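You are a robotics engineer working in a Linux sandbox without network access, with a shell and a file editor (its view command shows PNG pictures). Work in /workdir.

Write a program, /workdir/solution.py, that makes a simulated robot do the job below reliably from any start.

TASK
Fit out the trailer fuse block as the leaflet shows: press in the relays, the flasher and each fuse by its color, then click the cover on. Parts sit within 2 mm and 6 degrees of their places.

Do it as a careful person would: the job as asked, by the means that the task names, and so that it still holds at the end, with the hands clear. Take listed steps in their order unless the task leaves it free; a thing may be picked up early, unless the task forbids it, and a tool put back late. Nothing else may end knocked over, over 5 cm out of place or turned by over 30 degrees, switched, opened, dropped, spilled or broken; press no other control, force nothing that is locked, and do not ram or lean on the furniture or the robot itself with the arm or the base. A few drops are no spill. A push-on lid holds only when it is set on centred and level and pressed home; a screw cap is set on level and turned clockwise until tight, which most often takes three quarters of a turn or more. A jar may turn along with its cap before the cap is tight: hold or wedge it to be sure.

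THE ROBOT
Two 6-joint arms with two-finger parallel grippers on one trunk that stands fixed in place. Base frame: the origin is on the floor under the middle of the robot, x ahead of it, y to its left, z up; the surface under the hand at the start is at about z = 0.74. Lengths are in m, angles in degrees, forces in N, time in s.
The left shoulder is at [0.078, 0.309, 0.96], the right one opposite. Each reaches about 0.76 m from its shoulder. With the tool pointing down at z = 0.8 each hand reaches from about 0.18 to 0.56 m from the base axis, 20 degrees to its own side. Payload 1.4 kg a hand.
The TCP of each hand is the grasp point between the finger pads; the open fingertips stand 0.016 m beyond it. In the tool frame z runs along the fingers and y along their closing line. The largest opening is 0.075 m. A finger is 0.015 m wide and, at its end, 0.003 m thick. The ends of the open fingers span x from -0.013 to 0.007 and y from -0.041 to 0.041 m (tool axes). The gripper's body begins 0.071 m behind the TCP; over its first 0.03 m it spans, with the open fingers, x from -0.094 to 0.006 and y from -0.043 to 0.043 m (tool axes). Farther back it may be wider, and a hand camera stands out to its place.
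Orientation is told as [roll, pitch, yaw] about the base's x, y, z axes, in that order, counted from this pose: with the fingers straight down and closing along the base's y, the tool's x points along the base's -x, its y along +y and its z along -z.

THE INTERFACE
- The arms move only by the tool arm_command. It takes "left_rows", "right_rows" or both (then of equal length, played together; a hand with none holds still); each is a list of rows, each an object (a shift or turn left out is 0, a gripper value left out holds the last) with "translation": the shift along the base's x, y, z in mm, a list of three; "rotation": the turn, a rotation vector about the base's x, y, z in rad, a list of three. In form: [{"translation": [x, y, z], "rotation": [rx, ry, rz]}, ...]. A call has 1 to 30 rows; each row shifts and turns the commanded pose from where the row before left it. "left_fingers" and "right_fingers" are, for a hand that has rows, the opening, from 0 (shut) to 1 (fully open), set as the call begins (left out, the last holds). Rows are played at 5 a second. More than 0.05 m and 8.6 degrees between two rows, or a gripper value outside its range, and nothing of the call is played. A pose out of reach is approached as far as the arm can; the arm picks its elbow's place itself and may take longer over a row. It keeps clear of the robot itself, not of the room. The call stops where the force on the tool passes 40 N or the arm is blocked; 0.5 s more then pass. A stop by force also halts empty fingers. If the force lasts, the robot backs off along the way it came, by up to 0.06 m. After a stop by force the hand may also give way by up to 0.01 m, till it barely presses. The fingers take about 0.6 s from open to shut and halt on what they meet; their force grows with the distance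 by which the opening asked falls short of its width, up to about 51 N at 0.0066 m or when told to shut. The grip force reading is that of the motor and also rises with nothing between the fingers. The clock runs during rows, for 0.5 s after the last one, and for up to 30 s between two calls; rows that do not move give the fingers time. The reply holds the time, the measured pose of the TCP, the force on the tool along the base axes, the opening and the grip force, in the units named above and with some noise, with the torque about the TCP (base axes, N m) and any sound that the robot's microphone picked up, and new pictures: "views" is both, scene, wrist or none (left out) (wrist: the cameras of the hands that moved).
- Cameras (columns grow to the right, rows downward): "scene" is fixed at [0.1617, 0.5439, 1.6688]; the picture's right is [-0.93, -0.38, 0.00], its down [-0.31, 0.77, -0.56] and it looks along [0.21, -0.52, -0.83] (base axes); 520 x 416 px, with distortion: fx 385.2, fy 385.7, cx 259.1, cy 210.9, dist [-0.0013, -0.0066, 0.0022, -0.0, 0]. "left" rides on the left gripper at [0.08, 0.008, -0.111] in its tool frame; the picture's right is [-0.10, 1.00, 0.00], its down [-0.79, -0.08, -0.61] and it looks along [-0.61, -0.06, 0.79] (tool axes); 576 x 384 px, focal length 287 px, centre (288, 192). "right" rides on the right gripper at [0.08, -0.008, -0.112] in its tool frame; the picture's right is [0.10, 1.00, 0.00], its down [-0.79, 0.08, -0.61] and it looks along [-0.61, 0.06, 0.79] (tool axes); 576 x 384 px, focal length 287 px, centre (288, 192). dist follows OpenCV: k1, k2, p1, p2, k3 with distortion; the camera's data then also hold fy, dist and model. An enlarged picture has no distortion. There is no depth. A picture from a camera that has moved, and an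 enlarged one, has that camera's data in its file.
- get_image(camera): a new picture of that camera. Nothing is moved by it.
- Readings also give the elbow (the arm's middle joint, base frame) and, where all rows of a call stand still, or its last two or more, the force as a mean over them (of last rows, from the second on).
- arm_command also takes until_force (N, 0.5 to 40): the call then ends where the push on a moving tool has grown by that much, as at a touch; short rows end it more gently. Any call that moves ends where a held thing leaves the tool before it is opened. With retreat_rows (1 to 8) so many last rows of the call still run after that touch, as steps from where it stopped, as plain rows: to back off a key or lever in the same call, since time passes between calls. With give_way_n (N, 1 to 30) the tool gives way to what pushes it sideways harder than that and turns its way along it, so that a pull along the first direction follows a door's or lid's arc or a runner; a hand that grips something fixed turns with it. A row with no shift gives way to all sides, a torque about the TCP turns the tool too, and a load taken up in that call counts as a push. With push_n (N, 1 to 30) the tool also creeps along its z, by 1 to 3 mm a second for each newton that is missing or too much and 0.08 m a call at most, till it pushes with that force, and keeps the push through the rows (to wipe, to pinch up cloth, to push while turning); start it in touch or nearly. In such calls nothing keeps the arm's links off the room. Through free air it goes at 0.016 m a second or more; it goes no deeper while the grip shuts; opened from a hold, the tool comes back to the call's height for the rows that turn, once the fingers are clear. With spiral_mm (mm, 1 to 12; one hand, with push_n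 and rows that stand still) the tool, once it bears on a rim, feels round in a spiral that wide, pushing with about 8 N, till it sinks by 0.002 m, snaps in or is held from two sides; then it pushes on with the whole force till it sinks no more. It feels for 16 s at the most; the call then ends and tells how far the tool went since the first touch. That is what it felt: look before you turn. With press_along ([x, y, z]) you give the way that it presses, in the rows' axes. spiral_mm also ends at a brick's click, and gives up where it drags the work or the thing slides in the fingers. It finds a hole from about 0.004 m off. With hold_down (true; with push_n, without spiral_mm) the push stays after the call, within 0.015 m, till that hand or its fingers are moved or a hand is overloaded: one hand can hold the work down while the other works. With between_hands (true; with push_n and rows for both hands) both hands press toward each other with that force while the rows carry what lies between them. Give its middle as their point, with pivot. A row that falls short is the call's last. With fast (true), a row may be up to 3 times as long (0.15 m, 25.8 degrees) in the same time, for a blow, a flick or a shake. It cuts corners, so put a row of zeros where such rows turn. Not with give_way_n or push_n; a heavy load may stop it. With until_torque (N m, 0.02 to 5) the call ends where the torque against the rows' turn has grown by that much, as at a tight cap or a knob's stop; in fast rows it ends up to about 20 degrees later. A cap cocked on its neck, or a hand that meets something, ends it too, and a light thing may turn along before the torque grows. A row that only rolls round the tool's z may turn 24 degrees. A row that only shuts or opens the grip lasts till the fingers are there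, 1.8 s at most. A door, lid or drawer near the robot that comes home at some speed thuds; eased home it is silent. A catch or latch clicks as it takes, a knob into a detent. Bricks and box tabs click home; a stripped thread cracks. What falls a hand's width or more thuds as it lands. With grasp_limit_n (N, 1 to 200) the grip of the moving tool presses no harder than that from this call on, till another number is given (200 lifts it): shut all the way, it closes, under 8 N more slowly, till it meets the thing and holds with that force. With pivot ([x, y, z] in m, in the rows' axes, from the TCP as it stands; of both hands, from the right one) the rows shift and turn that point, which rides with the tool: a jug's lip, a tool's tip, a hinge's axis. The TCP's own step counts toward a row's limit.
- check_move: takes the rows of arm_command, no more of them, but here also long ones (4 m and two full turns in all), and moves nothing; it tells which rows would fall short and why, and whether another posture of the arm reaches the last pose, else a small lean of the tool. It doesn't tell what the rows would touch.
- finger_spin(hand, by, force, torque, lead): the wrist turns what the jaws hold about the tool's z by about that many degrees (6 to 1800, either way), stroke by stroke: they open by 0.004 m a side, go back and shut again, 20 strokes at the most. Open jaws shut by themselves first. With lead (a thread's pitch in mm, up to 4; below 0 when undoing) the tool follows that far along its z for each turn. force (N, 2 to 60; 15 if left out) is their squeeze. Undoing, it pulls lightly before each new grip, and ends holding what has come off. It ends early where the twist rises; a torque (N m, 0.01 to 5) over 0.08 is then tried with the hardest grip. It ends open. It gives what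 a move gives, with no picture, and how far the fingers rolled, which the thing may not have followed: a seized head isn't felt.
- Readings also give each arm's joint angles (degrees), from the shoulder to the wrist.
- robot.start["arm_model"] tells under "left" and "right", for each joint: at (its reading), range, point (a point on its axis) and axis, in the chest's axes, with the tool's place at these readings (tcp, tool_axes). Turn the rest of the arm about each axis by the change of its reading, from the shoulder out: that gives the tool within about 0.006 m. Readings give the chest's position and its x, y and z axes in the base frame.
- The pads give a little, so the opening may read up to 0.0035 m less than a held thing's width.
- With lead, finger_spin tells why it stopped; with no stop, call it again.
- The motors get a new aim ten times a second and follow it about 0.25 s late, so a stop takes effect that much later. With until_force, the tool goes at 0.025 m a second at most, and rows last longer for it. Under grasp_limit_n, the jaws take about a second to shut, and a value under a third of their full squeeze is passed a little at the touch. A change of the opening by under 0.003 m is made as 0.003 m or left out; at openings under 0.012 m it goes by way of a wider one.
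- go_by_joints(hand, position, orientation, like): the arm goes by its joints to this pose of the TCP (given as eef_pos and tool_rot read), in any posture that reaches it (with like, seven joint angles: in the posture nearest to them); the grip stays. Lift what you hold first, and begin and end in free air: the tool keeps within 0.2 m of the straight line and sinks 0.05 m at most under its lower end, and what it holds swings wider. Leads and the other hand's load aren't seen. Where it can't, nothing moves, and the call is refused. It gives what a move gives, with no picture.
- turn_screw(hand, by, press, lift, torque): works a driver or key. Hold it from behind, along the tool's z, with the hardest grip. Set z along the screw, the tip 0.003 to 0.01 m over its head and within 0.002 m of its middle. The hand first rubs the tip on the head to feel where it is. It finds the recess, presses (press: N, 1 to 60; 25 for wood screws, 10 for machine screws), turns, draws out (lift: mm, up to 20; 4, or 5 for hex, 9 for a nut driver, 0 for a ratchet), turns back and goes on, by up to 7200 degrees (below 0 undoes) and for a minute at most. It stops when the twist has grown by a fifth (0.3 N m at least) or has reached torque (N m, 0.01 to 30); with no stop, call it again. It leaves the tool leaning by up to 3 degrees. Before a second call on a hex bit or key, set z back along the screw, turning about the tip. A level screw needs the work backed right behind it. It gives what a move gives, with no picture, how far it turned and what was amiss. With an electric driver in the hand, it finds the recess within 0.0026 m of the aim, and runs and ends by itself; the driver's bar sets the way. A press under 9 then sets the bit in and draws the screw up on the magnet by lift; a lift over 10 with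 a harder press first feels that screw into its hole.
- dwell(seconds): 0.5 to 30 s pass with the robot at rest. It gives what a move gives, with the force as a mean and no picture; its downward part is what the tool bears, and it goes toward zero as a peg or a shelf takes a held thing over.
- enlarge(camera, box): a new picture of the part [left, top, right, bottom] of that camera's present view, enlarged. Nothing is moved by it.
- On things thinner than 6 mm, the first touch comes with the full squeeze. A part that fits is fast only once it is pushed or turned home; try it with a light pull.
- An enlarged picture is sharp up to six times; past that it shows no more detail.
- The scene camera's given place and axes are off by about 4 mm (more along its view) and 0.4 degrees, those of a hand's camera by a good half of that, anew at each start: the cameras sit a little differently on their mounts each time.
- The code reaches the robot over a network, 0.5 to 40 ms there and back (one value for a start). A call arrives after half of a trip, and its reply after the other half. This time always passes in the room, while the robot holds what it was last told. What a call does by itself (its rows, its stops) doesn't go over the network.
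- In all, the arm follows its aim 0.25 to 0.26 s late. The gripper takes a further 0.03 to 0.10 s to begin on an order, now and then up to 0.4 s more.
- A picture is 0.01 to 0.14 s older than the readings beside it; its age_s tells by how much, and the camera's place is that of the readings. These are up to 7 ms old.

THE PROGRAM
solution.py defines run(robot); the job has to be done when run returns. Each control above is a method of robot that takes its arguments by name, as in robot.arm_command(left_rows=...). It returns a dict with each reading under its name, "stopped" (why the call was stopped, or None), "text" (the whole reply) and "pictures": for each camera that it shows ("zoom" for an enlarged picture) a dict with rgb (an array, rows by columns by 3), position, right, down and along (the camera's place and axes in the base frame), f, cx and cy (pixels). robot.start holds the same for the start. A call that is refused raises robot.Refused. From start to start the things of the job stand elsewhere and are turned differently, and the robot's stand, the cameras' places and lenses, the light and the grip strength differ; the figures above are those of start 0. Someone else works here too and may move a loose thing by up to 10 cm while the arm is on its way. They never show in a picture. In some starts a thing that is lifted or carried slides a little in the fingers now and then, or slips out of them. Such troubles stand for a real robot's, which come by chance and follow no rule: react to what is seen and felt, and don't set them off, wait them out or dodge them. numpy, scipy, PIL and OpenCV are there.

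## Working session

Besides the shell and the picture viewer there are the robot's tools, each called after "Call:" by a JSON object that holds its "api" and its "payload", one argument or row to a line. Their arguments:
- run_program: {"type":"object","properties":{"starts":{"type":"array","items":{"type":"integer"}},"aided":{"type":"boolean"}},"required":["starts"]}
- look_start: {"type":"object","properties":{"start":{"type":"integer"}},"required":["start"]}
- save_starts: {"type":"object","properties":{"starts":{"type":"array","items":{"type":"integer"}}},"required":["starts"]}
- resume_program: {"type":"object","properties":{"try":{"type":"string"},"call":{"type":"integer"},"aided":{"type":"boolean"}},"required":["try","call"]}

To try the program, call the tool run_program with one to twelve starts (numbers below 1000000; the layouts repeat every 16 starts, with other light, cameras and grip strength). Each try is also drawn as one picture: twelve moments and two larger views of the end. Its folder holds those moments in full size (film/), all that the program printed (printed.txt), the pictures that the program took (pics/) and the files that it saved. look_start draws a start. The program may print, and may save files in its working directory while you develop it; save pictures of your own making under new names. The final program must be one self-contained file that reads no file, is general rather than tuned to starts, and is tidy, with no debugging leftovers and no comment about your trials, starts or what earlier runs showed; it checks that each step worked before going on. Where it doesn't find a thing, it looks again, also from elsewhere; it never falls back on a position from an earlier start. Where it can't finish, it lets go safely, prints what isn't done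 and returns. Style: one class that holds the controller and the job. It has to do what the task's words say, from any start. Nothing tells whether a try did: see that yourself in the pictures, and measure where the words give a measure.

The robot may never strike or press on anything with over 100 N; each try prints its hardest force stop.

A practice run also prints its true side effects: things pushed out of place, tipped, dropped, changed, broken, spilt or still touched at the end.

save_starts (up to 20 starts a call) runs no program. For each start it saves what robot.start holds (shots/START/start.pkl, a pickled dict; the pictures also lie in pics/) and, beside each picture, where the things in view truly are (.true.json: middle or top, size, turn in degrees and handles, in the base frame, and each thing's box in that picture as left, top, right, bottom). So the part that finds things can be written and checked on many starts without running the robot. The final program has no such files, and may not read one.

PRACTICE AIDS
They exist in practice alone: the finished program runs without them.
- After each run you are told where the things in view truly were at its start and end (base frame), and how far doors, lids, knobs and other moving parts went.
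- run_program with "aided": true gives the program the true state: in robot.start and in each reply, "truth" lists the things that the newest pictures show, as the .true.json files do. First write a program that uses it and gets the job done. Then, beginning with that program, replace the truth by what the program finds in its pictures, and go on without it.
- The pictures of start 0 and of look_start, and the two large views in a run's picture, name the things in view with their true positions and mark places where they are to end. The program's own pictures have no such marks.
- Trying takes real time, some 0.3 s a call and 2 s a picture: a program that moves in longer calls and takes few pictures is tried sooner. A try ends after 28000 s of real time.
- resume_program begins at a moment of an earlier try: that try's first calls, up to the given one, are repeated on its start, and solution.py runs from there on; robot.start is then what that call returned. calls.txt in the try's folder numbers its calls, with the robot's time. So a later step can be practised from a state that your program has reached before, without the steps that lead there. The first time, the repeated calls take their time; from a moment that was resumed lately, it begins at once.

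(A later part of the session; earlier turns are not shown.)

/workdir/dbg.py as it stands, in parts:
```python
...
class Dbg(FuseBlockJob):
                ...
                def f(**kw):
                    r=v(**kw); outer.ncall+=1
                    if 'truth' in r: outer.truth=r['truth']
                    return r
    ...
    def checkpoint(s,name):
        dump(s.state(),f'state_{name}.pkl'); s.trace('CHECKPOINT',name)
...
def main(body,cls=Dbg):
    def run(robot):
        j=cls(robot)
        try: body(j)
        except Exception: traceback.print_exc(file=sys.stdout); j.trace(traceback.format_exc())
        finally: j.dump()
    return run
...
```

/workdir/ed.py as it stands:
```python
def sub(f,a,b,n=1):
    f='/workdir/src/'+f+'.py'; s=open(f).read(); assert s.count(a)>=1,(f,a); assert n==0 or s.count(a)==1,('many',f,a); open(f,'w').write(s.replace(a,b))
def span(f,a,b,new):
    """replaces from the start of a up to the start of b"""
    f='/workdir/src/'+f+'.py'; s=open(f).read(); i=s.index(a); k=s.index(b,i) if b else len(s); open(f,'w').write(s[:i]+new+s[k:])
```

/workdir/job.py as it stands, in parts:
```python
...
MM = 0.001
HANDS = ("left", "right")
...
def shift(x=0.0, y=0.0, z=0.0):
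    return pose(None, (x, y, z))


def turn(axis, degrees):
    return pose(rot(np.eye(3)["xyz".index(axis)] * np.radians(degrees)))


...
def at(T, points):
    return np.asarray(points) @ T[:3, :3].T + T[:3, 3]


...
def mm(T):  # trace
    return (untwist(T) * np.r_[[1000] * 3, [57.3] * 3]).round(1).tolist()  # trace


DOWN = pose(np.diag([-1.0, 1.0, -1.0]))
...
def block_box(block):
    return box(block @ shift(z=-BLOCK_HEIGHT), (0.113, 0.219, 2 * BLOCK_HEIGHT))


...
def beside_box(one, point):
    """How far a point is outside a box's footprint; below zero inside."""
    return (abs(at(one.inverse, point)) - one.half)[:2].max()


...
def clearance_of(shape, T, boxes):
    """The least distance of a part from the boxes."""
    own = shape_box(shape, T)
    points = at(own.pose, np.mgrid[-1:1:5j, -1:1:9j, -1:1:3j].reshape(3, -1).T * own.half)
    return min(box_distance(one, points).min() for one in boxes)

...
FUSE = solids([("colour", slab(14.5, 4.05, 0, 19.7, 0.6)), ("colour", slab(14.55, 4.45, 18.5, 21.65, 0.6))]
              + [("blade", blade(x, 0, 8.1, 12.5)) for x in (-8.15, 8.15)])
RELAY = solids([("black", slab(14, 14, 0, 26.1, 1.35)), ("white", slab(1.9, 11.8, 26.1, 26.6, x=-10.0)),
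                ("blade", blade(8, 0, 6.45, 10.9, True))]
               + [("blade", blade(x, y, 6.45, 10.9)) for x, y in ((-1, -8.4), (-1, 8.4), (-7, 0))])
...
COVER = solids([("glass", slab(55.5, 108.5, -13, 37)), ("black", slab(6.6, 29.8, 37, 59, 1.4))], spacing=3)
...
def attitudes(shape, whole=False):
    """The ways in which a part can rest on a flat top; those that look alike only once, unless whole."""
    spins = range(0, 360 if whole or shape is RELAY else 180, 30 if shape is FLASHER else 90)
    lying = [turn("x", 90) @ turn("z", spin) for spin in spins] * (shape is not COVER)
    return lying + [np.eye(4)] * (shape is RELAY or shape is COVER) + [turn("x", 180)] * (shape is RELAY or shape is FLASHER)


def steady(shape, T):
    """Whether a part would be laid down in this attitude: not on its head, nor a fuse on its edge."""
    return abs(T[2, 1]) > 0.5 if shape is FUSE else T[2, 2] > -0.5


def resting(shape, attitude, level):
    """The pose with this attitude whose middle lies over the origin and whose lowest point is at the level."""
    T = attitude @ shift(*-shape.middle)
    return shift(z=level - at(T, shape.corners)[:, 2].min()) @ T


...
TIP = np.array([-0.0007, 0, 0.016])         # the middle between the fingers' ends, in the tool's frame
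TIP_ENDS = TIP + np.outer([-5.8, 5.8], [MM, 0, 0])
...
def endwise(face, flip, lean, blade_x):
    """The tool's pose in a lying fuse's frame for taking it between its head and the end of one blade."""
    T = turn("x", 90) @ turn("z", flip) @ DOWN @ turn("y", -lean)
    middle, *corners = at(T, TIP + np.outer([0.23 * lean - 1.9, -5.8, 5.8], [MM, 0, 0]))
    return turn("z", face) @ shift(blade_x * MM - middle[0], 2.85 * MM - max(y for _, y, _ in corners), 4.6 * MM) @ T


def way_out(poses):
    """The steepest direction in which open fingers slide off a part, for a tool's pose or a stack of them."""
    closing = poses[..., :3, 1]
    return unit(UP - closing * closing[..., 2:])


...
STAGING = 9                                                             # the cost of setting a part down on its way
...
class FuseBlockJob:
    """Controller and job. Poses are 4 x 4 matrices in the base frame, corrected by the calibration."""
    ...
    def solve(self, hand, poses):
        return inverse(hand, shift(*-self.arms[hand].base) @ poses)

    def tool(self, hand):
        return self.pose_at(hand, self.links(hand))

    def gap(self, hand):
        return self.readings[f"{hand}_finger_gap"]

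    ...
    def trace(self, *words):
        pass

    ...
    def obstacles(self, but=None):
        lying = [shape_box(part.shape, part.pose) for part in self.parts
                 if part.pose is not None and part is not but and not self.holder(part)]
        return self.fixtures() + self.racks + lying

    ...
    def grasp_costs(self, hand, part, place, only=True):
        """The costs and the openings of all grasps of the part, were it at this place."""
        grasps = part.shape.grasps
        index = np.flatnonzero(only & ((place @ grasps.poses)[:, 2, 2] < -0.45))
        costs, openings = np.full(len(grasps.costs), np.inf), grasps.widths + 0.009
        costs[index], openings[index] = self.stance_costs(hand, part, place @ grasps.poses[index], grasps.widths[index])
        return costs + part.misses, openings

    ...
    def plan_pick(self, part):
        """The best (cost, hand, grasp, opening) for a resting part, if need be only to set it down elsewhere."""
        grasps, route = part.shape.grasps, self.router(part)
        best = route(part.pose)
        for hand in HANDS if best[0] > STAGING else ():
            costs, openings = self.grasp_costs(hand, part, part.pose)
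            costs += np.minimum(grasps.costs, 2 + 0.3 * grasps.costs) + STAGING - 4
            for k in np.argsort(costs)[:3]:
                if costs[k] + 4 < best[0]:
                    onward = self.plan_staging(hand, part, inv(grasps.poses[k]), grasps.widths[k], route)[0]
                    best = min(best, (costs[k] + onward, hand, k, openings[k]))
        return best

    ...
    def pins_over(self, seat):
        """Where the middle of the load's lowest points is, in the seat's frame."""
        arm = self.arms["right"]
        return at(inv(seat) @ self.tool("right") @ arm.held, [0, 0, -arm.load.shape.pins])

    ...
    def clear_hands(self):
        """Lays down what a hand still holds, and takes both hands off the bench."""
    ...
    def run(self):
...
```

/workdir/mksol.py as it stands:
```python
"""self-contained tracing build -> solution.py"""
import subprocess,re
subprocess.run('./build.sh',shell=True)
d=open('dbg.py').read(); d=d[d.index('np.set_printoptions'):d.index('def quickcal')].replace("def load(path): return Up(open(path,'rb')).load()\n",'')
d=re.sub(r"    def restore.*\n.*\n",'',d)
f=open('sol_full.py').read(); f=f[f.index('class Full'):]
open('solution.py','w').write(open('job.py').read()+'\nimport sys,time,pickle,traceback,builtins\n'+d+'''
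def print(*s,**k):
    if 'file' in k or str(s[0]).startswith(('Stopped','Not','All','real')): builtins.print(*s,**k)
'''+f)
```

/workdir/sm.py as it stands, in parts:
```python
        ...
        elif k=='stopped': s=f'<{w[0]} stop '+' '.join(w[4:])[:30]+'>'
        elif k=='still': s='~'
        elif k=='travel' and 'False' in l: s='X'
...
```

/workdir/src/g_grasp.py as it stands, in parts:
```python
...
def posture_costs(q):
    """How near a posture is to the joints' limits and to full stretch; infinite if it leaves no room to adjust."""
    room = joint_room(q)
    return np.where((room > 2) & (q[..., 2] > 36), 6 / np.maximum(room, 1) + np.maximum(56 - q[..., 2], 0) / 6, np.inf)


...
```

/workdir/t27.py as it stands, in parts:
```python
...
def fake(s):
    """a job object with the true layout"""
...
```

```bash
cd /workdir && python3 sm.py 048 | grep "\[\|<\|start\|e(" | cut -c1-420; cat tv.sh; ./tv.sh 048_start159 150 215 150 | grep -v "nudge\|close" | head -70
```

```text
048_start159
   cal #171 112s: P6l gl1 M4 gr1 <#138 stop stopped in row 29 (right hand)> [#138 the way to the block i] [#138 it slipped out of the ] I Pinfr [#146 no grasp reaches it] I Pinfr [#153 no grasp reaches it] i i I Pinfr [#164 no grasp reaches it] I Pinfr [#171 no grasp reaches it]
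   cal #278 106s: Pinfl [#223 no grasp reaches it] I Pinfl [#232 no grasp reaches it] I Pinfl [#246 no grasp reaches it] I Pinfl [#255 no grasp reaches it] I Pinfl [#269 no grasp reaches it] I Pinfl [#278 no grasp reaches it]
   cal #390 108s: Pinfl [#335 no grasp reaches it] I Pinfl [#344 no grasp reaches it] I Pinfl [#358 no grasp reaches it] I Pinfl [#367 no grasp reaches it] I Pinfl [#381 no grasp reaches it] I Pinfl [#390 no grasp reaches it]
   cal #502 111s: Pinfl [#447 no grasp reaches it] I Pinfl [#456 no grasp reaches it] I Pinfl [#470 no grasp reaches it] I Pinfl [#479 no grasp reaches it] I Pinfl [#493 no grasp reaches it] I Pinfl [#502 no grasp reaches it]
    Pinfl [#555 no grasp reaches it] I Pinfl [#567 no grasp reaches it] I Pinfl [#578 no grasp reaches it] I Pinfl [#587 no grasp reaches it]
048_start160
   left #199 85s: P6l gl1 M2 X [#147 the right hand didn't ] M4 X [#150 the right hand didn't ] M4 gr0 E *snap
   righ #292 139s: i i i i i i i i i i i I P0r gr1 E *snap <#282 stop stopped in row 2 (right hand):> <#284 stop stopped in row 5 (right hand):>
   red #458 87s: P7l [#371 the grasp missed] P8l gl3 M1 gr1 e(2,-2,0) E *snap
   gree #535 70s: P5l gl2 M2 gr0 e(4,-0,1) E *snap
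   blue #698 72s: P3l gl0 M1 gr0 e(0,-1,-1) E *snap
048_start161
   left #173 109s: P4l i i [#96 it isn't where it was ] I P4l gl2 M1 gr2 E *snap
   yell #496 94s: P3l gl0 M1 [#443 the right hand couldn'] M2 gr1 E *snap
   oran #744 85s: P3l gl1 M1 gr1 e(-1,-1,-2) E *snap <#735 stop stopped in row 4 (right hand):>
048_start162
   left #166 86s: P12l P13l gl1 M6 gr1 E *snap <#158 stop stopped in row 2 (right hand):>
   righ #270 108s: P5l [#173 the grasp missed] P8l gl1 Minf S2 P2r gr1 e(3,0,-0) E *snap
   red #466 127s: P13r gr1 S4 P3l gl0 M1 gr3 [#403 the right hand couldn'] M2 gr1 E *snap
#!/bin/bash
# tv.sh RUN from to : trace without nudges
awk -v a=${2:-0} -v b=${3:-99999} '{n=substr($1,2)+0} n>=a && n<=b' runs/$1/trace.txt | grep -vE "nudge|calibrated|CHECK" | sed -E 's/np\.float64\(([^)]*)\)/\1/g; s/  +/ /g; s/, /,/g' | cut -c1-${4:-170}
#150 t232.7 travel right [ 0.584 -0.176 0.889] ways 1 rows 12 spare 0.028 0.022 True
#153 t236.9 identify left relay right [ 0.664 -0.11 0.758] (0.62,[625.3,-154.7,790.1,-84.3,58.5,84.6])
#153 t236.9 plan left relay inf right 0 [ 0. -55. 0. 10. 0.] 0.037
#153 t236.9 SETBACK left relay no grasp reaches it
#153 t236.9 travel right [ 0.4 -0.2 0.99] ways 1 rows 12 spare 0.028 0.022 True
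#155 t243.8 travel right [ 0.5 -0.3 0.93] ways 1 rows 4 spare 0.028 0.022 True
#157 t246.0 travel right [ 0.362 -0.315 0.856] ways 1 rows 11 spare 0.028 0.022 True
#160 t250.3 identify left relay right [ 0.351 -0.32 0.758] (0.07,[320.1,-321.7,753.7,1.6,90.8,3.9])
#161 t250.3 identify left relay right [ 0.351 -0.32 0.758] (0.08,[320.1,-322.0,753.3,2.4,92.0,5.1])
#161 t250.3 travel right [ 0.574 -0.145 0.889] ways 1 rows 8 spare 0.028 0.022 True
#164 t258.2 identify left relay right [ 0.68 -0.14 0.758] (0.58,[649.7,-147.4,753.0,58.4,85.3,84.4])
#164 t258.2 plan left relay inf right 0 [ 0. -55. 0. 10. 0.] 0.037
#164 t258.2 SETBACK left relay no grasp reaches it
#164 t258.2 travel right [ 0.4 -0.2 0.99] ways 1 rows 8 spare 0.028 0.022 True
#166 t263.4 travel right [ 0.5 -0.3 0.93] ways 1 rows 4 spare 0.028 0.022 True
#168 t265.6 travel right [ 0.584 -0.176 0.889] ways 1 rows 12 spare 0.028 0.022 True
#171 t269.7 identify left relay right [ 0.662 -0.108 0.758] (0.62,[624.9,-154.8,790.0,-84.3,58.5,84.6])
#171 t269.7 plan left relay inf right 0 [ 0. -55. 0. 10. 0.] 0.037
#171 t269.7 SETBACK left relay no grasp reaches it
#171 t269.7 travel right [ 0.4 -0.2 0.99] ways 1 rows 7 spare 0.028 0.022 True
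#173 t276.7 travel right [ 0.4 -0.2 0.99] ways 1 rows 7 spare 0.028 0.022 True
#175 t279.5 travel right [ 0.35 -0.5 0.99] ways 1 rows 9 spare 0.028 0.022 True
#177 t282.7 travel right [ 0.35 -0.4 0.99] ways 1 rows 3 spare 0.028 0.022 True
#179 t284.4 travel left [0.45 0.2 0.93] ways 1 rows 10 spare 0.027 0.022 True
#182 t288.4 travel left [0.35 0.1 0.99] ways 1 rows 4 spare 0.028 0.022 True
#184 t290.3 travel right [ 0.5 -0.3 0.93] ways 1 rows 14 spare 0.028 0.022 True
#186 t294.4 travel right [ 0.5 -0.3 0.93] ways 1 rows 14 spare 0.028 0.022 True
#188 t298.6 travel left [0.5 0.3 0.93] ways 1 rows 7 spare 0.028 0.022 True
#190 t301.2 travel right [ 0.45 -0.5 0.93] ways 1 rows 6 spare 0.028 0.022 True
#192 t303.2 bench [[-136.0,240.0,-28.0,0.0,0.0,0.0],[-18.0,266.0,-28.0,0.0,0.0,2.0]] 56.984253 [164.0,240.0,-37.0,0.0,0.0,2.0]
#192 t303.2 travel right [ 0.428 -0.519 0.956] ways 1 rows 10 spare 0.028 0.022 True
#194 t311.5 identify cover right [ 0.55 -0.512 0.758] (0.47,[546.4,-518.0,751.4,-0.7,0.6,64.6])
#194 t311.5 travel right [ 0.413 -0.219 0.856] ways 1 rows 9 spare 0.028 0.022 True
#197 t315.8 identify red fuse right [ 0.398 -0.217 0.758] (0.65,[409.9,-221.5,743.6,40.1,-99.2,-100.4])
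#197 t315.8 travel left [0.415 0.08 0.854] ways 1 rows 7 spare 0.028 0.022 True
#200 t319.4 identify green fuse left [0.404 0.085 0.758] (0.74,[410.2,73.2,740.6,5.7,-123.2,-122.1])
#200 t319.4 travel right [ 0.396 -0.057 0.856] ways 1 rows 5 spare 0.028 0.022 True
#200 t319.4 travel left [0.24 0.46 0.96] ways 1 rows 14 spare 0.018 0.022 True
#204 t326.6 identify yellow fuse right [ 0.379 -0.049 0.758] (0.53,[391.2,-39.5,739.0,89.8,-23.2,-20.7])
#204 t326.6 travel right [ 0.495 -0.142 0.856] ways 1 rows 4 spare 0.028 0.022 True
#207 t329.0 identify purple fuse right [ 0.504 -0.137 0.758] (0.68,[511.4,-125.6,744.1,87.2,-21.4,-22.9])
#207 t329.0 travel left [0.494 0.13 0.854] ways 1 rows 14 spare 0.025 0.022 True
#210 t334.4 identify blue fuse left [0.5 0.137 0.758] (0.65,[497.0,133.7,741.2,70.2,67.8,68.9])
#210 t334.4 travel right [ 0.474 -0.036 0.899] ways 1 rows 4 spare 0.028 0.022 True
#213 t338.0 identify orange fuse right [ 0.509 -0.031 0.758] (0.76,[519.1,-16.3,748.4,89.9,3.3,3.0])
#213 t338.0 travel left [0.559 0.041 0.85 ] ways 1 rows 4 spare 0.028 0.022 True
#213 t338.0 travel right [ 0.24 -0.46 0.96] ways 1 rows 16 spare 0.018 0.022 True
```

```bash
cd /workdir && ./tv.sh 048_start159 115 147 230 | grep -v "close\|identify" | head -30; grep -n "" runs/048_start159/calls.txt | sed -n 138,141p | cut -c1-300; grep -n "def travel" -B3 -A3 src/m_core.py | head; grep -n '"stopped"' -B1 -A3 src/m_core.py
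```

```text
#115 t177.3 hold left (0.71,[0.6,-0.1,14.6,0.2,0.5,-0.4]) (0.72,[0.7,-0.1,14.5,0.2,0.5,-0.4])
#115 t177.3 meeting 4.0 (array([ 0.,40.,0.,10.,0.]),[435.0,120.0,840.0,-32.1,15.6,19.8])
#115 t177.3 travel left [0.435 0.12 0.84 ] ways 1 rows 11 spare 0.002 -0.011 True
#117 t182.2 hold left (0.81,[0.6,-0.1,14.6,0.3,0.5,-0.4]) (0.82,[0.7,-0.1,14.5,0.3,0.4,-0.4])
#117 t182.2 travel right [0.337 0.071 0.854] ways 4 rows 27 spare 0.005 0.022 True
#121 t191.3 sight left relay right (0.78,[4.2,-6.5,-0.7,-0.3,-2.5,-0.1])
#123 t192.9 sight left relay right (0.76,[1.4,-1.0,0.8,-0.4,0.1,-1.4])
#124 t193.8 approach right 0.025 [-1.6 -1. -1.5]
#125 t194.5 approach right 0.019 [ 1.5 -0.3 -0.4]
#126 t194.5 sight left relay right (0.73,[-0.4,1.2,-0.2,-0.1,0.3,-0.4])
#127 t195.3 approach right 0.013 [ 3. -1.2 1.5]
#128 t196.0 approach right 0.013 [ 2.1 -0.8 1.6]
#129 t196.8 approach right 0.006 [-0.4 -1.5 -1.1]
#130 t197.5 approach right 0 [ 0.4 -1.5 0.1]
#131 t198.6 shut right 0.0274 off [-0.9,-0.7,1.1,-0.0,-0.1,-0.1]
#136 t202.3 hold right (0.59,[1.6,-0.1,10.8,-0.7,1.0,-0.0]) (0.71,[2.1,-0.1,10.1,-1.2,1.2,-0.4])
#136 t202.3 seating [0.2] [0.042]
#136 t202.3 travel right [ 0.618 -0.165 0.842] ways 3 rows 25 spare 0.009 0.022 True
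#136 t202.3 travel left [0.24 0.46 0.96] ways 1 rows 11 spare 0.015 0.002 True
#138 t212.4 stopped right stopped in row 29 (right hand): the held thing left the tool; the commanded pose is now the measured one []
#138 t212.4 SETBACK left relay the way to the block is barred
#138 t212.4 SETBACK left relay it slipped out of the fingers
#138 t212.4 travel right [ 0.4 -0.2 0.99] ways 1 rows 9 spare 0.028 0.022 True
#141 t216.3 travel right [ 0.5 -0.3 0.93] ways 1 rows 4 spare 0.028 0.022 True
#143 t218.5 travel right [ 0.584 -0.176 0.889] ways 1 rows 12 spare 0.028 0.022 True
#146 t222.7 plan left relay inf right 0 [ 0. -55. 0. 10. 0.] 0.037
#146 t222.7 SETBACK left relay no grasp reaches it
#146 t222.7 travel right [ 0.4 -0.2 0.99] ways 1 rows 12 spare 0.028 0.022 True
138:138 212.4 s arm_command
139:139 213.4 s go_by_joints
140:140 216.3 s arm_command
141:141 216.3 s get_image
227-                break
228-        return aside, short
229-
230:    def travel(self, hand, goal, opening=None, beside=False):
231-        """Goes to a pose by the lowest way that keeps clear of the bench. The other arm makes room, unless beside."""
232-        other, start, ends = OTHER[hand], self.tool(hand), np.array([self.links(hand), self.solve(hand, goal)])
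233-        balls, boxes = self.loaded_hand(hand, max(self.gap(hand), opening or 0)), [CLUTTER] + self.obstacles()
155-            except self.robot.Refused as refusal:
156:                reply = {"stopped": refusal, "text": ""}
157-            options.pop(f"{hand}_fingers", None)
158:            if reply["stopped"] or "short" in reply["text"]:
159:                self.trace("stopped", hand, reply["stopped"], [l for l in reply["text"].split("\n") if "short" in l])
160-                arm.aim = self.arms[OTHER[hand]].aim = None
161-                return False
162-        arm.aim = aims[-1]
```

View /workdir/runs/048_start159/film.png

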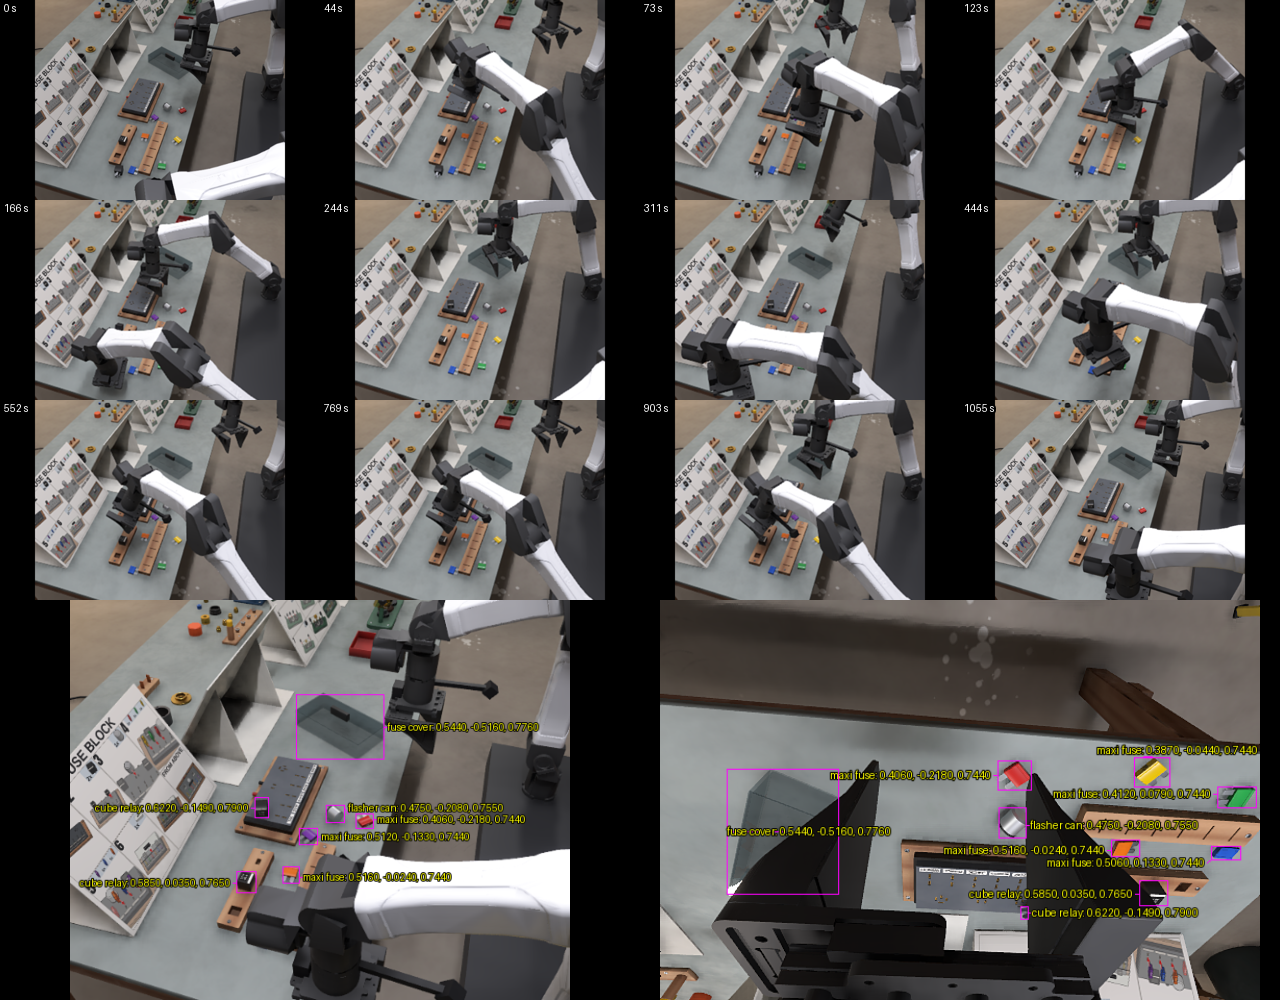

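```bash
cd /workdir && export OMP_NUM_THREADS=1 && cat src/g_grasp.py | sed -n 1,66p | grep -n "names" ; cat > t68.py <<'EOF'
from t27 import *
import collections
rng=np.random.default_rng(int(sys.argv[1])); N=int(sys.argv[2]); C=collections.Counter(); fails=[]
FuseBlockJob.trace=lambda *a:None
for n in range(N):
    s=n%16; j=fake(s); i=int(rng.integers(9)); p=j.parts[i]
    for q in j.parts[:i]: q.pose=j.block@q.seat; q.seated=True
    while True:
        c=(j.block@p.seat)[:2,3]+rng.normal(0,.028,2); at_=attitudes(p.shape,True)
        at_=[a for a in at_ if not(p.shape is FUSE and not steady(FUSE,a)) and a[2,2]<.5]; a=at_[rng.integers(len(at_))]
        on=beside_box(block_box(j.block),np.r_[c,.76])<-.003
        T=shift(*c)@turn('z',rng.uniform(0,360))@resting(p.shape,a,.777 if on else .74)
        if clearance_of(p.shape,shift(z=.0005)@T,j.obstacles(but=p))>-.001: break
    p.pose=T; r='ok'
    for d in (0,.004,.008):
        p.daring=d; best=j.plan_pick(p)
        if np.isfinite(best[0]): break
        r='daring'
    else:
        r='FAIL'; reach=[np.isfinite(posture_costs(j.solve(h,T@p.shape.grasps.poses[(T@p.shape.grasps.poses)[:,2,2]<-.45]))).sum() for h in HANDS]
        fails.append((s,p.name,'block' if on else 'table',c.round(2).tolist(),(c-j.block[:2,3]).round(3).tolist(),'up%.0f'%T[2,2],int(np.degrees(np.arctan2(T[1,2],T[0,2]))),[int(x) for x in reach]))
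    C[p.name.split()[-1],'block' if on else 'table',r]+=1
print(sorted(C.items())); [print(*f) for f in fails]
EOF
(timeout 550 python3 t68.py 1 112 > o1.txt &  timeout 550 python3 t68.py 2 112 > o2.txt; wait); cat o1.txt o2.txt
```

```text
55:    names = [row[0] for row in rows]  # trace
59:        names.append((*way, 99))  # trace
61:    shape.names = np.round(names)  # trace
[(('flasher', 'block', 'ok'), 12), (('fuse', 'block', 'daring'), 1), (('fuse', 'block', 'ok'), 64), (('fuse', 'table', 'ok'), 2), (('relay', 'block', 'FAIL'), 2), (('relay', 'block', 'ok'), 30), (('relay', 'table', 'ok'), 1)]
15 right relay block [0.6, -0.28] [0.006, -0.052] up0 74 [0, 16]
3 right relay block [0.45, -0.36] [0.003, -0.078] up-1 -92 [0, 24]
[(('flasher', 'block', 'ok'), 8), (('flasher', 'table', 'ok'), 1), (('fuse', 'block', 'daring'), 1), (('fuse', 'block', 'ok'), 78), (('fuse', 'table', 'ok'), 2), (('relay', 'block', 'ok'), 22)]
```

```bash
cd /workdir && for f in $(grep -l "held thing left\|slipped out" runs/0[234]*/trace.txt); do echo $f; grep -v "nudge\|approach" $f | grep -B2 "held thing left" | sed -E 's/np\.float64\(([^)]*)\)/\1/g' | cut -c1-110 | grep -v "^--" | head -6; done | head -60; cat sol_full.py
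```

```text
runs/024_start69/trace.txt
#42 t224.5 stopped right stopped in row 9 (right hand): the arm was blocked; the commanded pose is now the mea
#42 t224.5 x20 [1.2, -1.2, 19.3, 17.6, 0.0, 0.5] [-1.1  0.7 -0.9] 0.0078 []
#44 t227.2 stopped right stopped in row 7 (right hand): the held thing left the tool; the commanded pose is no
runs/027_start71/trace.txt
#382 t436.6 travel left [0.48 0.12 0.84] ways 2 rows 26 spare 0.014 0.001 True
#383 t440.1 ['heard: thud']
#383 t440.1 stopped left stopped in row 5 (left hand): the held thing left the tool; the commanded pose is now
runs/027_start72/trace.txt
#698 t810.5 sight orange fuse left (0.73, [-1.4, 0.2, -0.1, -0.0, -0.0, 0.0])
#701 t814.1 shut left 0.028 off [1.4, 0.2, -0.7, -0.1, -0.1, -0.3]
#703 t816.9 stopped left stopped in row 4 (left hand): the held thing left the tool; the commanded pose is now
runs/027_start77/trace.txt
#446 t527.5 hold left (0.24, [-1.3, 0.5, 22.7, -0.2, 1.1, -0.4]) (0.75, [-4.7, 0.4, 28.1, -0.1, -3.0, 0.2])
#446 t527.5 travel right [0.415 0.048 0.872] ways 1 rows 9 spare 0.004 0.022 True
#447 t528.4 stopped right stopped in row 1 (left hand): the held thing left the tool; the commanded pose is no
runs/028_start81/trace.txt
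#198 t244.6 travel right [ 0.517 -0.196  0.848] ways 3 rows 23 spare 0.009 0.022 True
#198 t244.6 travel left [0.24 0.46 0.96] ways 1 rows 11 spare 0.017 0.013 True
#200 t254.2 stopped right stopped in row 27 (right hand): the held thing left the tool; the commanded pose is 
runs/032_start108/trace.txt
#363 t997.0 hold right (0.64, [-1.3, 0.2, 15.6, -0.5, 0.3, 1.1]) (0.65, [-1.3, 0.2, 15.7, -0.5, 0.3, 1.2])
#365 t999.0 lower 0.01 0.0093
#366 t999.7 stopped right stopped in row 1 (right hand): the held thing left the tool; the commanded pose is n
runs/035_start113/trace.txt
#499 t576.2 meeting 1.8 (array([ 0., 20.,  0.,  8.,  0.]), [480.0, 120.0, 840.0, -43.1, 26.0, 52.7])
#499 t576.2 travel left [0.48 0.12 0.84] ways 2 rows 19 spare 0.014 0.001 True
#500 t579.8 stopped left stopped in row 1 (left hand): the held thing left the tool; the commanded pose is now
runs/035_start140/trace.txt
#436 t577.0 travel left [0.339 0.275 0.805] ways 2 rows 12 spare 0.002 -0.004 True
#438 t588.9 hold left (0.68, [-0.4, -0.1, 16.2, 0.4, 0.0, -0.6]) (0.69, [-0.5, -0.1, 16.2, 0.4, 0.3, -0.7])
#440 t591.1 stopped left stopped in row 1 (left hand): the held thing left the tool; the commanded pose is now
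runs/036_start116/trace.txt
#586 t675.7 travel left [0.48 0.12 0.84] ways 3 rows 19 spare 0.017 0.002 True
#587 t681.5 ['heard: thud']
#587 t681.5 stopped left stopped in row 5 (left hand): the held thing left the tool; the commanded pose is now
runs/036_start128/trace.txt
#102 t157.6 sight left relay right (0.82, [-0.8, 0.9, -1.4, 0.1, 0.2, 0.1])
#106 t161.1 shut right 0.0273 off [1.2, -1.0, 0.7, 0.2, 0.1, -0.1]
#108 t164.1 stopped right stopped in row 4 (right hand): the held thing left the tool; the commanded pose is n
runs/042_start129/trace.txt
#738 t799.0 seating [inf 0.3] [0.    0.074]
#738 t799.0 travel right [ 0.493 -0.131  0.909] ways 4 rows 14 spare 0.010 0.001 True
#739 t800.4 stopped right stopped in row 1 (right hand): the held thing left the tool; the commanded pose is n
runs/048_start159/trace.txt
#136 t202.3 travel right [ 0.618 -0.165  0.842] ways 3 rows 25 spare 0.009 0.022 True
#136 t202.3 travel left [0.24 0.46 0.96] ways 1 rows 11 spare 0.015 0.002 True
#138 t212.4 stopped right stopped in row 29 (right hand): the held thing left the tool; the commanded pose is 
import sys; sys.path.insert(0,'/workdir')
from dbg import *
class Full(Dbg):
    def learn_bench(s,**k):
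        s.checkpoint('cal'); super().learn_bench(**k); s.checkpoint('bench')
    def fit(s,p):
        if not p.seated: super().fit(p); s.checkpoint(p.name.split()[0]); 
run=main(lambda j:j.run(),Full)
```

```bash
cd /workdir && cp -r src src_048 && sed -n 14,22p src/g_grasp.py && sed -n 50,66p src/g_grasp.py
```

```text
def endwise(face, flip, lean, blade_x):
    """The tool's pose in a lying fuse's frame for taking it between its head and the end of one blade."""
    T = turn("x", 90) @ turn("z", flip) @ DOWN @ turn("y", -lean)
    middle, *corners = at(T, TIP + np.outer([0.23 * lean - 1.9, -5.8, 5.8], [MM, 0, 0]))
    return turn("z", face) @ shift(blade_x * MM - middle[0], 2.85 * MM - max(y for _, y, _ in corners), 4.6 * MM) @ T


                (-135, -125, -110, -100, -90, -80, -70, -62, 62, 75, 90, 105, 115, 125, 135),
                ((0, 6), (0, 2.5)) if shape is FLASHER else ((0, 6), (-8, 6), (8, 6))):
            deep = min(most, thick - 1.6 - 6.3 * abs(np.cos(np.radians(lean))) - (width + 6) * np.radians(abs(tilt)))
            rows.append(((spin, lean, np.sign(lean) * deep, 7, tilt), 2 * width,
                         (abs(abs(lean) - 90) / 25) ** 2 + (lean > 0) + abs(tilt) / 3 + (most < 6), False))
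    names = [row[0] for row in rows]  # trace
    rows = [(grasp(*way), *rest) for way, *rest in rows]
    for way in itertools.product((0, 180), (0, 180), (-33, -27, -21, -12, 0, 15, 28), (-8.15, 8.15)) if shape is FUSE else ():
        rows.append((endwise(*way), 34.15, 5 + (way[2] / 30) ** 2, False))
        names.append((*way, 99))  # trace
    poses, widths, costs, by_head = map(np.array, zip(*rows))
    shape.names = np.round(names)  # trace
    return SimpleNamespace(poses=poses, widths=widths * MM, costs=costs, by_head=by_head)


for one in (FUSE, RELAY, FLASHER, COVER):
    one.grasps = grasps_of(one)
```

```bash
cd /workdir && export OMP_NUM_THREADS=1 && python3 - <<'EOF'
from ed import *
span('g_grasp','def endwise(','def way_out(','''def endwise(shape, face, flip, lean, aside):
    """The tool's pose in a lying part's frame for taking it between its head and the ends of its blades."""
    T = turn("x", 90) @ turn("z", flip) @ DOWN @ turn("y", -lean)
    pad, deep = ((0.23 * lean - 1.9, 0, 0), 2.85) if shape is FUSE else ((-3.3, 0, -9), 11)
    x, y = at(T, TIP + np.array(pad) * MM)[0], at(T, TIP_ENDS)[:, 1].max()
    return turn("z", face) @ shift(aside * MM - x, deep * MM - y, shape.middle[2] - shape.pins / 2) @ T


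''')
span('g_grasp','    for way in itertools.product((0, 180), (0, 180), (-33','    poses, widths, costs','''    ways = (((0, 180), (0, 180), (-33, -27, -21, -12, 0, 15, 28), (-8.15, 8.15)) if shape is FUSE
            else (range(0, 360, 90), (0, 180), (-35, -18, 0, 15, 28, 40), (0,)) if shape is RELAY else ((),))
    for way in itertools.product(*ways):
        rows.append((endwise(shape, *way), 2 * half[2], (5 if shape is FUSE else 9) + (way[2] / 30) ** 2, False))
        names.append((*way, 99))  # trace
''')
EOF
sed -n 14,27p src/g_grasp.py; ./build.sh; python3 - <<'EOF'
import job,numpy as np,importlib.util,subprocess
subprocess.run('cat src_048/*.py > /tmp/job_old.py',shell=True)
import sys; sys.path.insert(0,'/tmp'); import job_old
print(abs(job.FUSE.grasps.poses-job_old.FUSE.grasps.poses).max(), abs(job.FUSE.grasps.widths-job_old.FUSE.grasps.widths).max(), len(job.RELAY.grasps.poses))
EOF
cat > t69.py <<'EOF'
from t27 import *
FuseBlockJob.trace=lambda *a:None
for s,i,c,yaw in((15,0,(.622,-.149),111),(15,1,(.6,-.28),74),(3,1,(.45,-.36),-92),(15,0,(.64,-.149),100),(15,0,(.64,-.149),60)):
    j=fake(s); p=j.parts[i]
    for q in j.parts[:i]: q.pose=j.block@q.seat; q.seated=True
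    p.pose=shift(*c)@turn('z',yaw+90)@resting(RELAY,turn('x',90),.777); b=j.plan_pick(p); print(b,RELAY.grasps.names[b[2]],[np.isfinite(j.grasp_costs(h,p,p.pose)[0]).sum() for h in HANDS])
EOF
python3 t69.py
```

```text
def endwise(shape, face, flip, lean, aside):
    """The tool's pose in a lying part's frame for taking it between its head and the ends of its blades."""
    T = turn("x", 90) @ turn("z", flip) @ DOWN @ turn("y", -lean)
    pad, deep = ((0.23 * lean - 1.9, 0, 0), 2.85) if shape is FUSE else ((-3.3, 0, -9), 11)
    x, y = at(T, TIP + np.array(pad) * MM)[0], at(T, TIP_ENDS)[:, 1].max()
    return turn("z", face) @ shift(aside * MM - x, deep * MM - y, shape.middle[2] - shape.pins / 2) @ T


def way_out(poses):
    """The steepest direction in which open fingers slide off a part, for a tool's pose or a stack of them."""
    closing = poses[..., :3, 1]
    return unit(UP - closing * closing[..., 2:])
2.5000000000000716e-05 0.0 272
(np.float64(15.42113401025663), 'right', np.int64(253), np.float64(0.051500000000000004)) [180.   0.  40.   0.  99.] [np.int64(0), np.int64(2)]
(np.float64(14.419771744132005), 'right', np.int64(75), np.float64(0.042)) [  90. -110.   -6.    7.    8.] [np.int64(0), np.int64(16)]
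(np.float64(9.979069330310317), 'right', np.int64(76), np.float64(0.042)) [  90. -100.   -6.    7.    0.] [np.int64(0), np.int64(46)]
(np.float64(15.437684627659298), 'right', np.int64(253), np.float64(0.051500000000000004)) [180.   0.  40.   0.  99.] [np.int64(0), np.int64(1)]
(np.float64(13.486641470905905), 'right', np.int64(221), np.float64(0.042)) [270. 135.   6.   7.   0.] [np.int64(0), np.int64(5)]
```

```bash
cd /workdir && export OMP_NUM_THREADS=1 && python3 - <<'EOF'
from ed import *
sub('g_grasp','(-35, -18, 0, 15, 28, 40), (0,))','(-35, -18, 0, 15, 28, 40, 50), (0,))')
sub('p_plan','best = min(best, (costs[k] + onward, hand, k, openings[k]))','best = min(best, (costs[k] + min(onward, 3 * STAGING), hand, k, openings[k]))')
EOF
./build.sh; (timeout 550 python3 t68.py 1 112 > o1.txt &  timeout 550 python3 t68.py 3 112 > o2.txt; wait); cat o1.txt o2.txt
cat > drop.py <<'EOF'
import sys; sys.path.insert(0,'/workdir')
from dbg import *
class Drop(Dbg):
    """lets each part fall once, at a random moment of its carry"""
    def learn_bench(s,**k):
        super().learn_bench(**k); s.checkpoint('bench')
    def send(s,hand,aims,opening=None,**o):
        part=getattr(s,'victim',None); hs=[h for h,a in s.arms.items() if a.load is part] if part else []
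        stack=[]; f=sys._getframe(1)
        while f: stack.append(f.f_code.co_name); f=f.f_back
        if len(hs)==1 and not {'push','let_go','grip_higher','take'}&set(stack) and not('enter' in stack and s.pins_over(s.block@part.seat)[2]<.003):
            n=len(aims)+2.5
            if s.fuse_<n:
                s.victim=None; h=hs[0]; k=int(s.fuse_/n*len(aims))
                if k: super().send(hand,aims[:k],opening,**o)
                a=s.arms[h]; still=[a.aim if a.aim is not None else a.motors]
                super().send(h,still*2,a.width+.016); super().send(h,still*3,0)
                s.trace('DROP',part.name,h,stack[:4],mm(s.tool(h))[:3],'gap',s.gap(h))
                for x in s.arms.values(): x.aim=None
                return False
            s.fuse_-=n
        return super().send(hand,aims,opening,**o)
    def fit(s,p):
        if p.seated: return
        if not hasattr(s,'rng'): s.rng=np.random.default_rng(int(abs(s.arms['left'].offsets[0])*1e6))
        s.victim=p; s.fuse_=s.rng.uniform(8,60 if p.shape is COVER else 190)
        try: super().fit(p)
        except LookupError as e:
            print('LOST',e,s.ncall); s.trace('LOST',e); s.clear_hands(); p.pose=None; s.lost=1
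        s.victim=None; s.checkpoint(p.name.split()[0])
run=main(lambda j:j.run(),Drop)
EOF
grep -n "def mm" -A4 job.py; python3 - <<'EOF'
import re
s=open('mksol.py').read()
s=s.replace("f=open('sol_full.py').read(); f=f[f.index('class Full'):]","import sys\nf=open(sys.argv[1] if sys.argv[1:] else 'sol_full.py').read(); f=f[f.index('class '):]").replace("'All','real')","'All','real','LOST')")
open('mksol.py','w').write(s)
s=open('sm.py').read()
s=s.replace("        elif k=='still'","        elif k=='DROP': s='{D%s %s}'%(w[0],l.split('[')[2].split(']')[0].replace('np.float64','').replace(' ',''))\n        elif k=='LOST': s='{LOST}'\n        elif k=='still'")
open('sm.py','w').write(s)
EOF
python3 mksol.py drop.py
```

```text
[(('flasher', 'block', 'ok'), 12), (('fuse', 'block', 'daring'), 1), (('fuse', 'block', 'ok'), 64), (('fuse', 'table', 'ok'), 2), (('relay', 'block', 'ok'), 32), (('relay', 'table', 'ok'), 1)]
[(('flasher', 'block', 'ok'), 13), (('fuse', 'block', 'daring'), 1), (('fuse', 'block', 'ok'), 68), (('fuse', 'table', 'ok'), 3), (('relay', 'block', 'ok'), 25), (('relay', 'table', 'daring'), 1), (('relay', 'table', 'ok'), 1)]
79:def mm(T):  # trace
80-    return (untwist(T) * np.r_[[1000] * 3, [57.3] * 3]).round(1).tolist()  # trace
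81-
82-
83-DOWN = pose(np.diag([-1.0, 1.0, -1.0]))
```

Call:
{"api": "run_program", "payload": {
  "starts": [175,176,177,179],
  "aided": true
}}

```text
start 175: the program ran to its end; ended at 1614 s after 1432 calls; force stops 0; side effects: none; picture: runs/049_start175/film.png
truly, at the start (base frame, m): maxi fuse middle [0.387, -0.044, 0.744], turned 60.0 degrees; maxi fuse middle [0.412, 0.079, 0.744], turned -82.0 degrees; maxi fuse middle [0.406, -0.218, 0.744], turned -45.0 degrees; maxi fuse middle [0.516, -0.024, 0.744], turned 94.0 degrees; maxi fuse middle [0.506, 0.133, 0.744], turned 178.0 degrees; maxi fuse middle [0.512, -0.133, 0.744], turned 62.0 degrees; cube relay middle [0.555, 0.157, 0.754], turned 95.0 degrees; cube relay middle [0.585, 0.035, 0.765], turned -90.0 degrees; flasher can middle [0.475, -0.208, 0.755], turned -124.0 degrees; fuse cover middle [0.544, -0.516, 0.776], turned 154.0 degrees
truly, at the end (base frame, m): maxi fuse middle [0.577, -0.145, 0.781], turned 90.0 degrees; maxi fuse middle [0.577, -0.179, 0.781], turned 90.0 degrees; maxi fuse middle [0.577, -0.213, 0.781], turned 90.0 degrees; maxi fuse middle [0.577, -0.247, 0.781], turned -90.0 degrees; maxi fuse middle [0.577, -0.281, 0.781], turned 90.0 degrees; maxi fuse middle [0.577, -0.315, 0.781], turned 90.0 degrees; cube relay middle [0.625, -0.165, 0.784], turned -90.0 degrees; cube relay middle [0.625, -0.295, 0.784], turned -90.0 degrees; flasher can middle [0.625, -0.23, 0.786], turned 90.0 degrees; fuse cover middle [0.6, -0.23, 0.8], turned 90.0 degrees
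All parts are pressed in and the cover is on.
real 1755 s

start 176: the program ran to its end; ended at 1456 s after 1161 calls; force stops 0; side effects: none; picture: runs/049_start176/film.png
truly, at the start (base frame, m): maxi fuse middle [0.415, -0.009, 0.763], turned -90.0 degrees; maxi fuse middle [0.48, 0.136, 0.744], turned -150.0 degrees; maxi fuse middle [0.337, -0.203, 0.744], turned 54.0 degrees; maxi fuse middle [0.366, -0.085, 0.744], turned -177.0 degrees; maxi fuse middle [0.356, 0.002, 0.744], turned -105.0 degrees; maxi fuse middle [0.415, -0.047, 0.763], turned -90.0 degrees; cube relay middle [0.573, 0.213, 0.754], turned -8.0 degrees; cube relay middle [0.535, 0.035, 0.765], turned -90.0 degrees; flasher can middle [0.621, -0.041, 0.755], turned -15.0 degrees; fuse cover middle [0.516, -0.555, 0.776], turned 70.0 degrees
truly, at the end (base frame, m): maxi fuse middle [0.527, -0.145, 0.781], turned -90.0 degrees; maxi fuse middle [0.527, -0.179, 0.781], turned -90.0 degrees; maxi fuse middle [0.527, -0.213, 0.781], turned 90.0 degrees; maxi fuse middle [0.527, -0.247, 0.781], turned 90.0 degrees; maxi fuse middle [0.528, -0.281, 0.781], turned 90.0 degrees; maxi fuse middle [0.527, -0.315, 0.781], turned -90.0 degrees; cube relay middle [0.575, -0.165, 0.784], turned -90.0 degrees; cube relay middle [0.574, -0.295, 0.784], turned -91.0 degrees; flasher can middle [0.185, -0.076, 0.061], turned -2.0 degrees; fuse cover middle [0.538, -0.333, 0.802], turned 90.0 degrees
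LOST the flasher is nowhere to be seen 602
LOST the cover is nowhere to be seen 1157
Not fitted: flasher, cover.
real 1668 s

start 177: the program ran to its end; ended at 2567 s after 1756 calls; force stops 0; side effects: fuse flasher on the floor; picture: runs/049_start177/film.png
truly, at the start (base frame, m): maxi fuse middle [0.302, 0.05, 0.744], turned -1.0 degrees; maxi fuse middle [0.301, 0.257, 0.744], turned 139.0 degrees; maxi fuse middle [0.365, 0.015, 0.763], turned -90.0 degrees; maxi fuse middle [0.285, 0.099, 0.744], turned -92.0 degrees; maxi fuse middle [0.316, 0.175, 0.744], turned -117.0 degrees; maxi fuse middle [0.311, -0.094, 0.744], turned -51.0 degrees; cube relay middle [0.529, 0.234, 0.754], turned 81.0 degrees; cube relay middle [0.415, 0.151, 0.754], turned 93.0 degrees; flasher can middle [0.389, -0.244, 0.755], turned -121.0 degrees; fuse cover middle [0.438, -0.386, 0.776], turned 10.0 degrees; fuse leaflet middle [0.703, 0.113, 0.873], turned -99.0 degrees
truly, at the end (base frame, m): maxi fuse middle [0.477, -0.045, 0.781], turned 90.0 degrees; maxi fuse middle [0.477, -0.079, 0.781], turned 90.0 degrees; maxi fuse middle [0.477, -0.113, 0.781], turned -90.0 degrees; maxi fuse middle [0.477, -0.147, 0.781], turned -90.0 degrees; maxi fuse middle [0.478, -0.181, 0.782], turned 90.0 degrees; maxi fuse middle [0.477, -0.215, 0.781], turned 90.0 degrees; cube relay middle [0.525, -0.065, 0.784], turned -89.0 degrees; fuse cover middle [0.463, -0.188, 0.81], turned 71.0 degrees
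LOST the right relay is nowhere to be seen 749
LOST the flasher is nowhere to be seen 966
LOST the cover is nowhere to be seen 1752
Not fitted: right relay, flasher, cover.
real 3208 s

start 179: the program ran to its end; ended at 1209 s after 1017 calls; force stops 0; side effects: none; picture: runs/049_start179/film.png
truly, at the start (base frame, m): maxi fuse middle [0.382, -0.115, 0.744], turned -8.0 degrees; maxi fuse middle [0.254, -0.113, 0.744], turned -154.0 degrees; maxi fuse middle [0.315, -0.021, 0.763], turned -90.0 degrees; maxi fuse middle [0.235, -0.041, 0.744], turned -65.0 degrees; maxi fuse middle [0.289, -0.264, 0.744], turned -60.0 degrees; cube relay middle [0.37, 0.074, 0.754], turned -163.0 degrees; cube relay middle [0.383, 0.012, 0.754], turned 22.0 degrees; flasher can middle [0.479, -0.034, 0.755], turned -22.0 degrees; fuse cover middle [0.364, -0.535, 0.776], turned 104.0 degrees; fuse leaflet middle [0.665, -0.033, 0.873], turned -96.0 degrees
truly, at the end (base frame, m): maxi fuse middle [0.427, -0.195, 0.781], turned 90.0 degrees; maxi fuse middle [0.427, -0.229, 0.781], turned -90.0 degrees; maxi fuse middle [0.427, -0.263, 0.781], turned -90.0 degrees; maxi fuse middle [0.427, -0.297, 0.781], turned -90.0 degrees; maxi fuse middle [0.426, -0.331, 0.781], turned -90.0 degrees; maxi fuse middle [0.427, -0.365, 0.781], turned 90.0 degrees; cube relay middle [0.475, -0.215, 0.784], turned -89.0 degrees; cube relay middle [0.475, -0.345, 0.784], turned -90.0 degrees; flasher can middle [0.475, -0.28, 0.786], turned 89.0 degrees; fuse cover middle [0.45, -0.28, 0.801], turned 90.0 degrees; motor leaflet middle [0.666, -0.5, 0.873], turned 90.0 degrees
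LOST the cover is nowhere to be seen 1013
Not fitted: cover.
real 1345 s
```

```bash
cd /workdir && rm -rf runs/04[89]_*/pics; python3 sm.py 049 | sed -E 's/( i){4,}/ i+/g; s/\[#([0-9]+) the way to the [a-z ]*\]//g; s/\[#[0-9]+ it slipped out of the \]//g; s/<#[0-9]+ stop stopped in row [0-9]+ \((right|left) hand\):?>//g' | grep "{D\|start\|LOST" | cut -c1-250
```

```text
049_start175
   left #194 110s: P6l gl1 {D#117 553.4,165.3,793.0}  I P7l gl1 M3 gr0 E *snap 
   flas #344 134s: P10r gr0 S4 {D#259 428.9,-270.2,811.8}   I P9r gr1 S4 P4r gr0 E *snap
   red #501 192s: P12r gr1 S7 P7l gl1 M2 gr2 {D#412 498.3,49.1,877.4}   I P9l gl2 M1 [#449 the right hand couldn'] M2 gr0 E *snap
   yell #660 76s: P4l gl2 M1 gr1 {D#642 574.0,-146.4,814.5} E *snap
   benc #758 147s: P15r [#677 the grasp missed] P16r gr1 S6 {D#693 466.6,-141.5,808.9}   I P11l [#711 the grasp missed] P12l [#717 the grasp missed] P14l [#723 the grasp missed] I I I I
   oran #1213 293s: P8l [#995 the grasp missed] P15l gl0 [#1010 the grasp missed] P9l P16l gl1 [#1027 the grasp missed] P13l i [#1032 it isn't where it was ] I P18l gl1 Minf S4 P3l gl2 M1 gr1 {D#1111 467.7,98.3,846.8}  I P14l gl0 M1 [#1164 the right 
   cove #1429 157s: P10r gr1 S2 P1r gr2 {D#1258 403.6,-444.8,825.6} e(4,0,6) e(5,1,4) e(7,0,3) e(9,0,2) e(12,0,0) *snap
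049_start176
   left #273 182s: P6l [#139 the grasp missed] P7l gl1 M6 X [#158 the right hand didn't ] M7 X [#161 the right hand didn't ] M8 {D#166 391.6,-71.8,835.9} [#166 the left hand didn't g]  I P17r gr1 S16 P16l gl1 M10 S9 gr0 E *snap
   flas #604 348s: P6l gl2 M1 gr1 {D#403 576.4,-232.8,840.7}  *thud i+ {LOST}
   gree #808 142s: P5l gl1 M2 gr1 {D#717 433.7,36.0,838.2}  I P8l gl1 M1 gr1 e(2,2,-0) E *snap
   cove #1159 206s: P1r I [#1030 it isn't where it was ] P2r gr1 {D#1047 541.6,-338.6,887.0}   i I i I i+ I i+ I i i {LOST}
049_start177
   left #286 217s: P4l gl1 M2 {D#110 345.0,56.1,832.9} [#110 the right hand didn't ]  I P10l P11l gl1 Minf S5 P5l gl1 M2 gr0 e(0,-1,1) e(3,2,1) E *snap
   righ #751 982s: P5l gl1 M1 gr4 *thud {D#330 330.5,42.0,842.8}  i+ I i+ I P0r [#471 the grasp missed] P1r i I [#477 it isn't where it was ] i+ I P1r i i [#542 it isn't where it was ] i+ 
   flas #968 337s: P7l gl4 M1 gr1 *thud, thud {D#792 506.4,28.5,862.7}   i+ {LOST}
   gree #1251 211s: P5l gl0 M2 gr2 {D#1102 468.3,-80.4,839.2}  I P11l [#1135 the grasp missed] P5l [#1151 the grasp missed] P7l gl4 M2 [#1185 the right hand couldn'] M2 gr1 e(-1,-2,0) E *snap
   blue #1495 142s: P5l gl1 M1 {D#1401 370.4,51.6,842.7} [#1401 the left hand didn't g]  I P4l gl1 M1 [#1446 the right hand couldn'] M2 gr0 E *snap
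   oran #1635 160s: P3l i [#1500 it isn't where it was ] I P4l gl1 M1 gr1 {D#1554 461.6,-149.9,819.7}  I P5l gl1 M2 gr1 E *snap
   cove #1754 181s: P0r gr1 {D#1652 492.6,-177.2,941.2}   i I i+ {LOST}
049_start179
   left #176 90s: P7l gl2 M1 gr1 {D#158 466.2,-214.0,814.9} E *snap
   red #428 133s: P4l gl1 M2 {D#328 477.0,120.6,834.3} [#328 the right hand didn't ]  I P6l gl1 M2 gr1 e(-1,1,-1) e(-0,-0,-1) E *snap
   gree #536 121s: P4l gl0 M1 {D#446 479.9,120.8,839.3} [#446 the right hand didn't ]  I P4l gl0 M2 gr3 e(-4,-1,0) E *snap
   purp #710 124s: P9r gr1 S4 {D#621 383.4,-19.6,766.4} P4l P4l gl0 M1 gr1 e(0,-0,-2) E *snap
   blue #841 159s: P4l gl1 M1 gr0 {D#746 464.6,102.9,834.5}  I P6l gl1 M1 gr1 E *snap
   cove #1015 178s: P0r gr0 {D#909 445.5,-281.3,858.3}  i+ {LOST}
```

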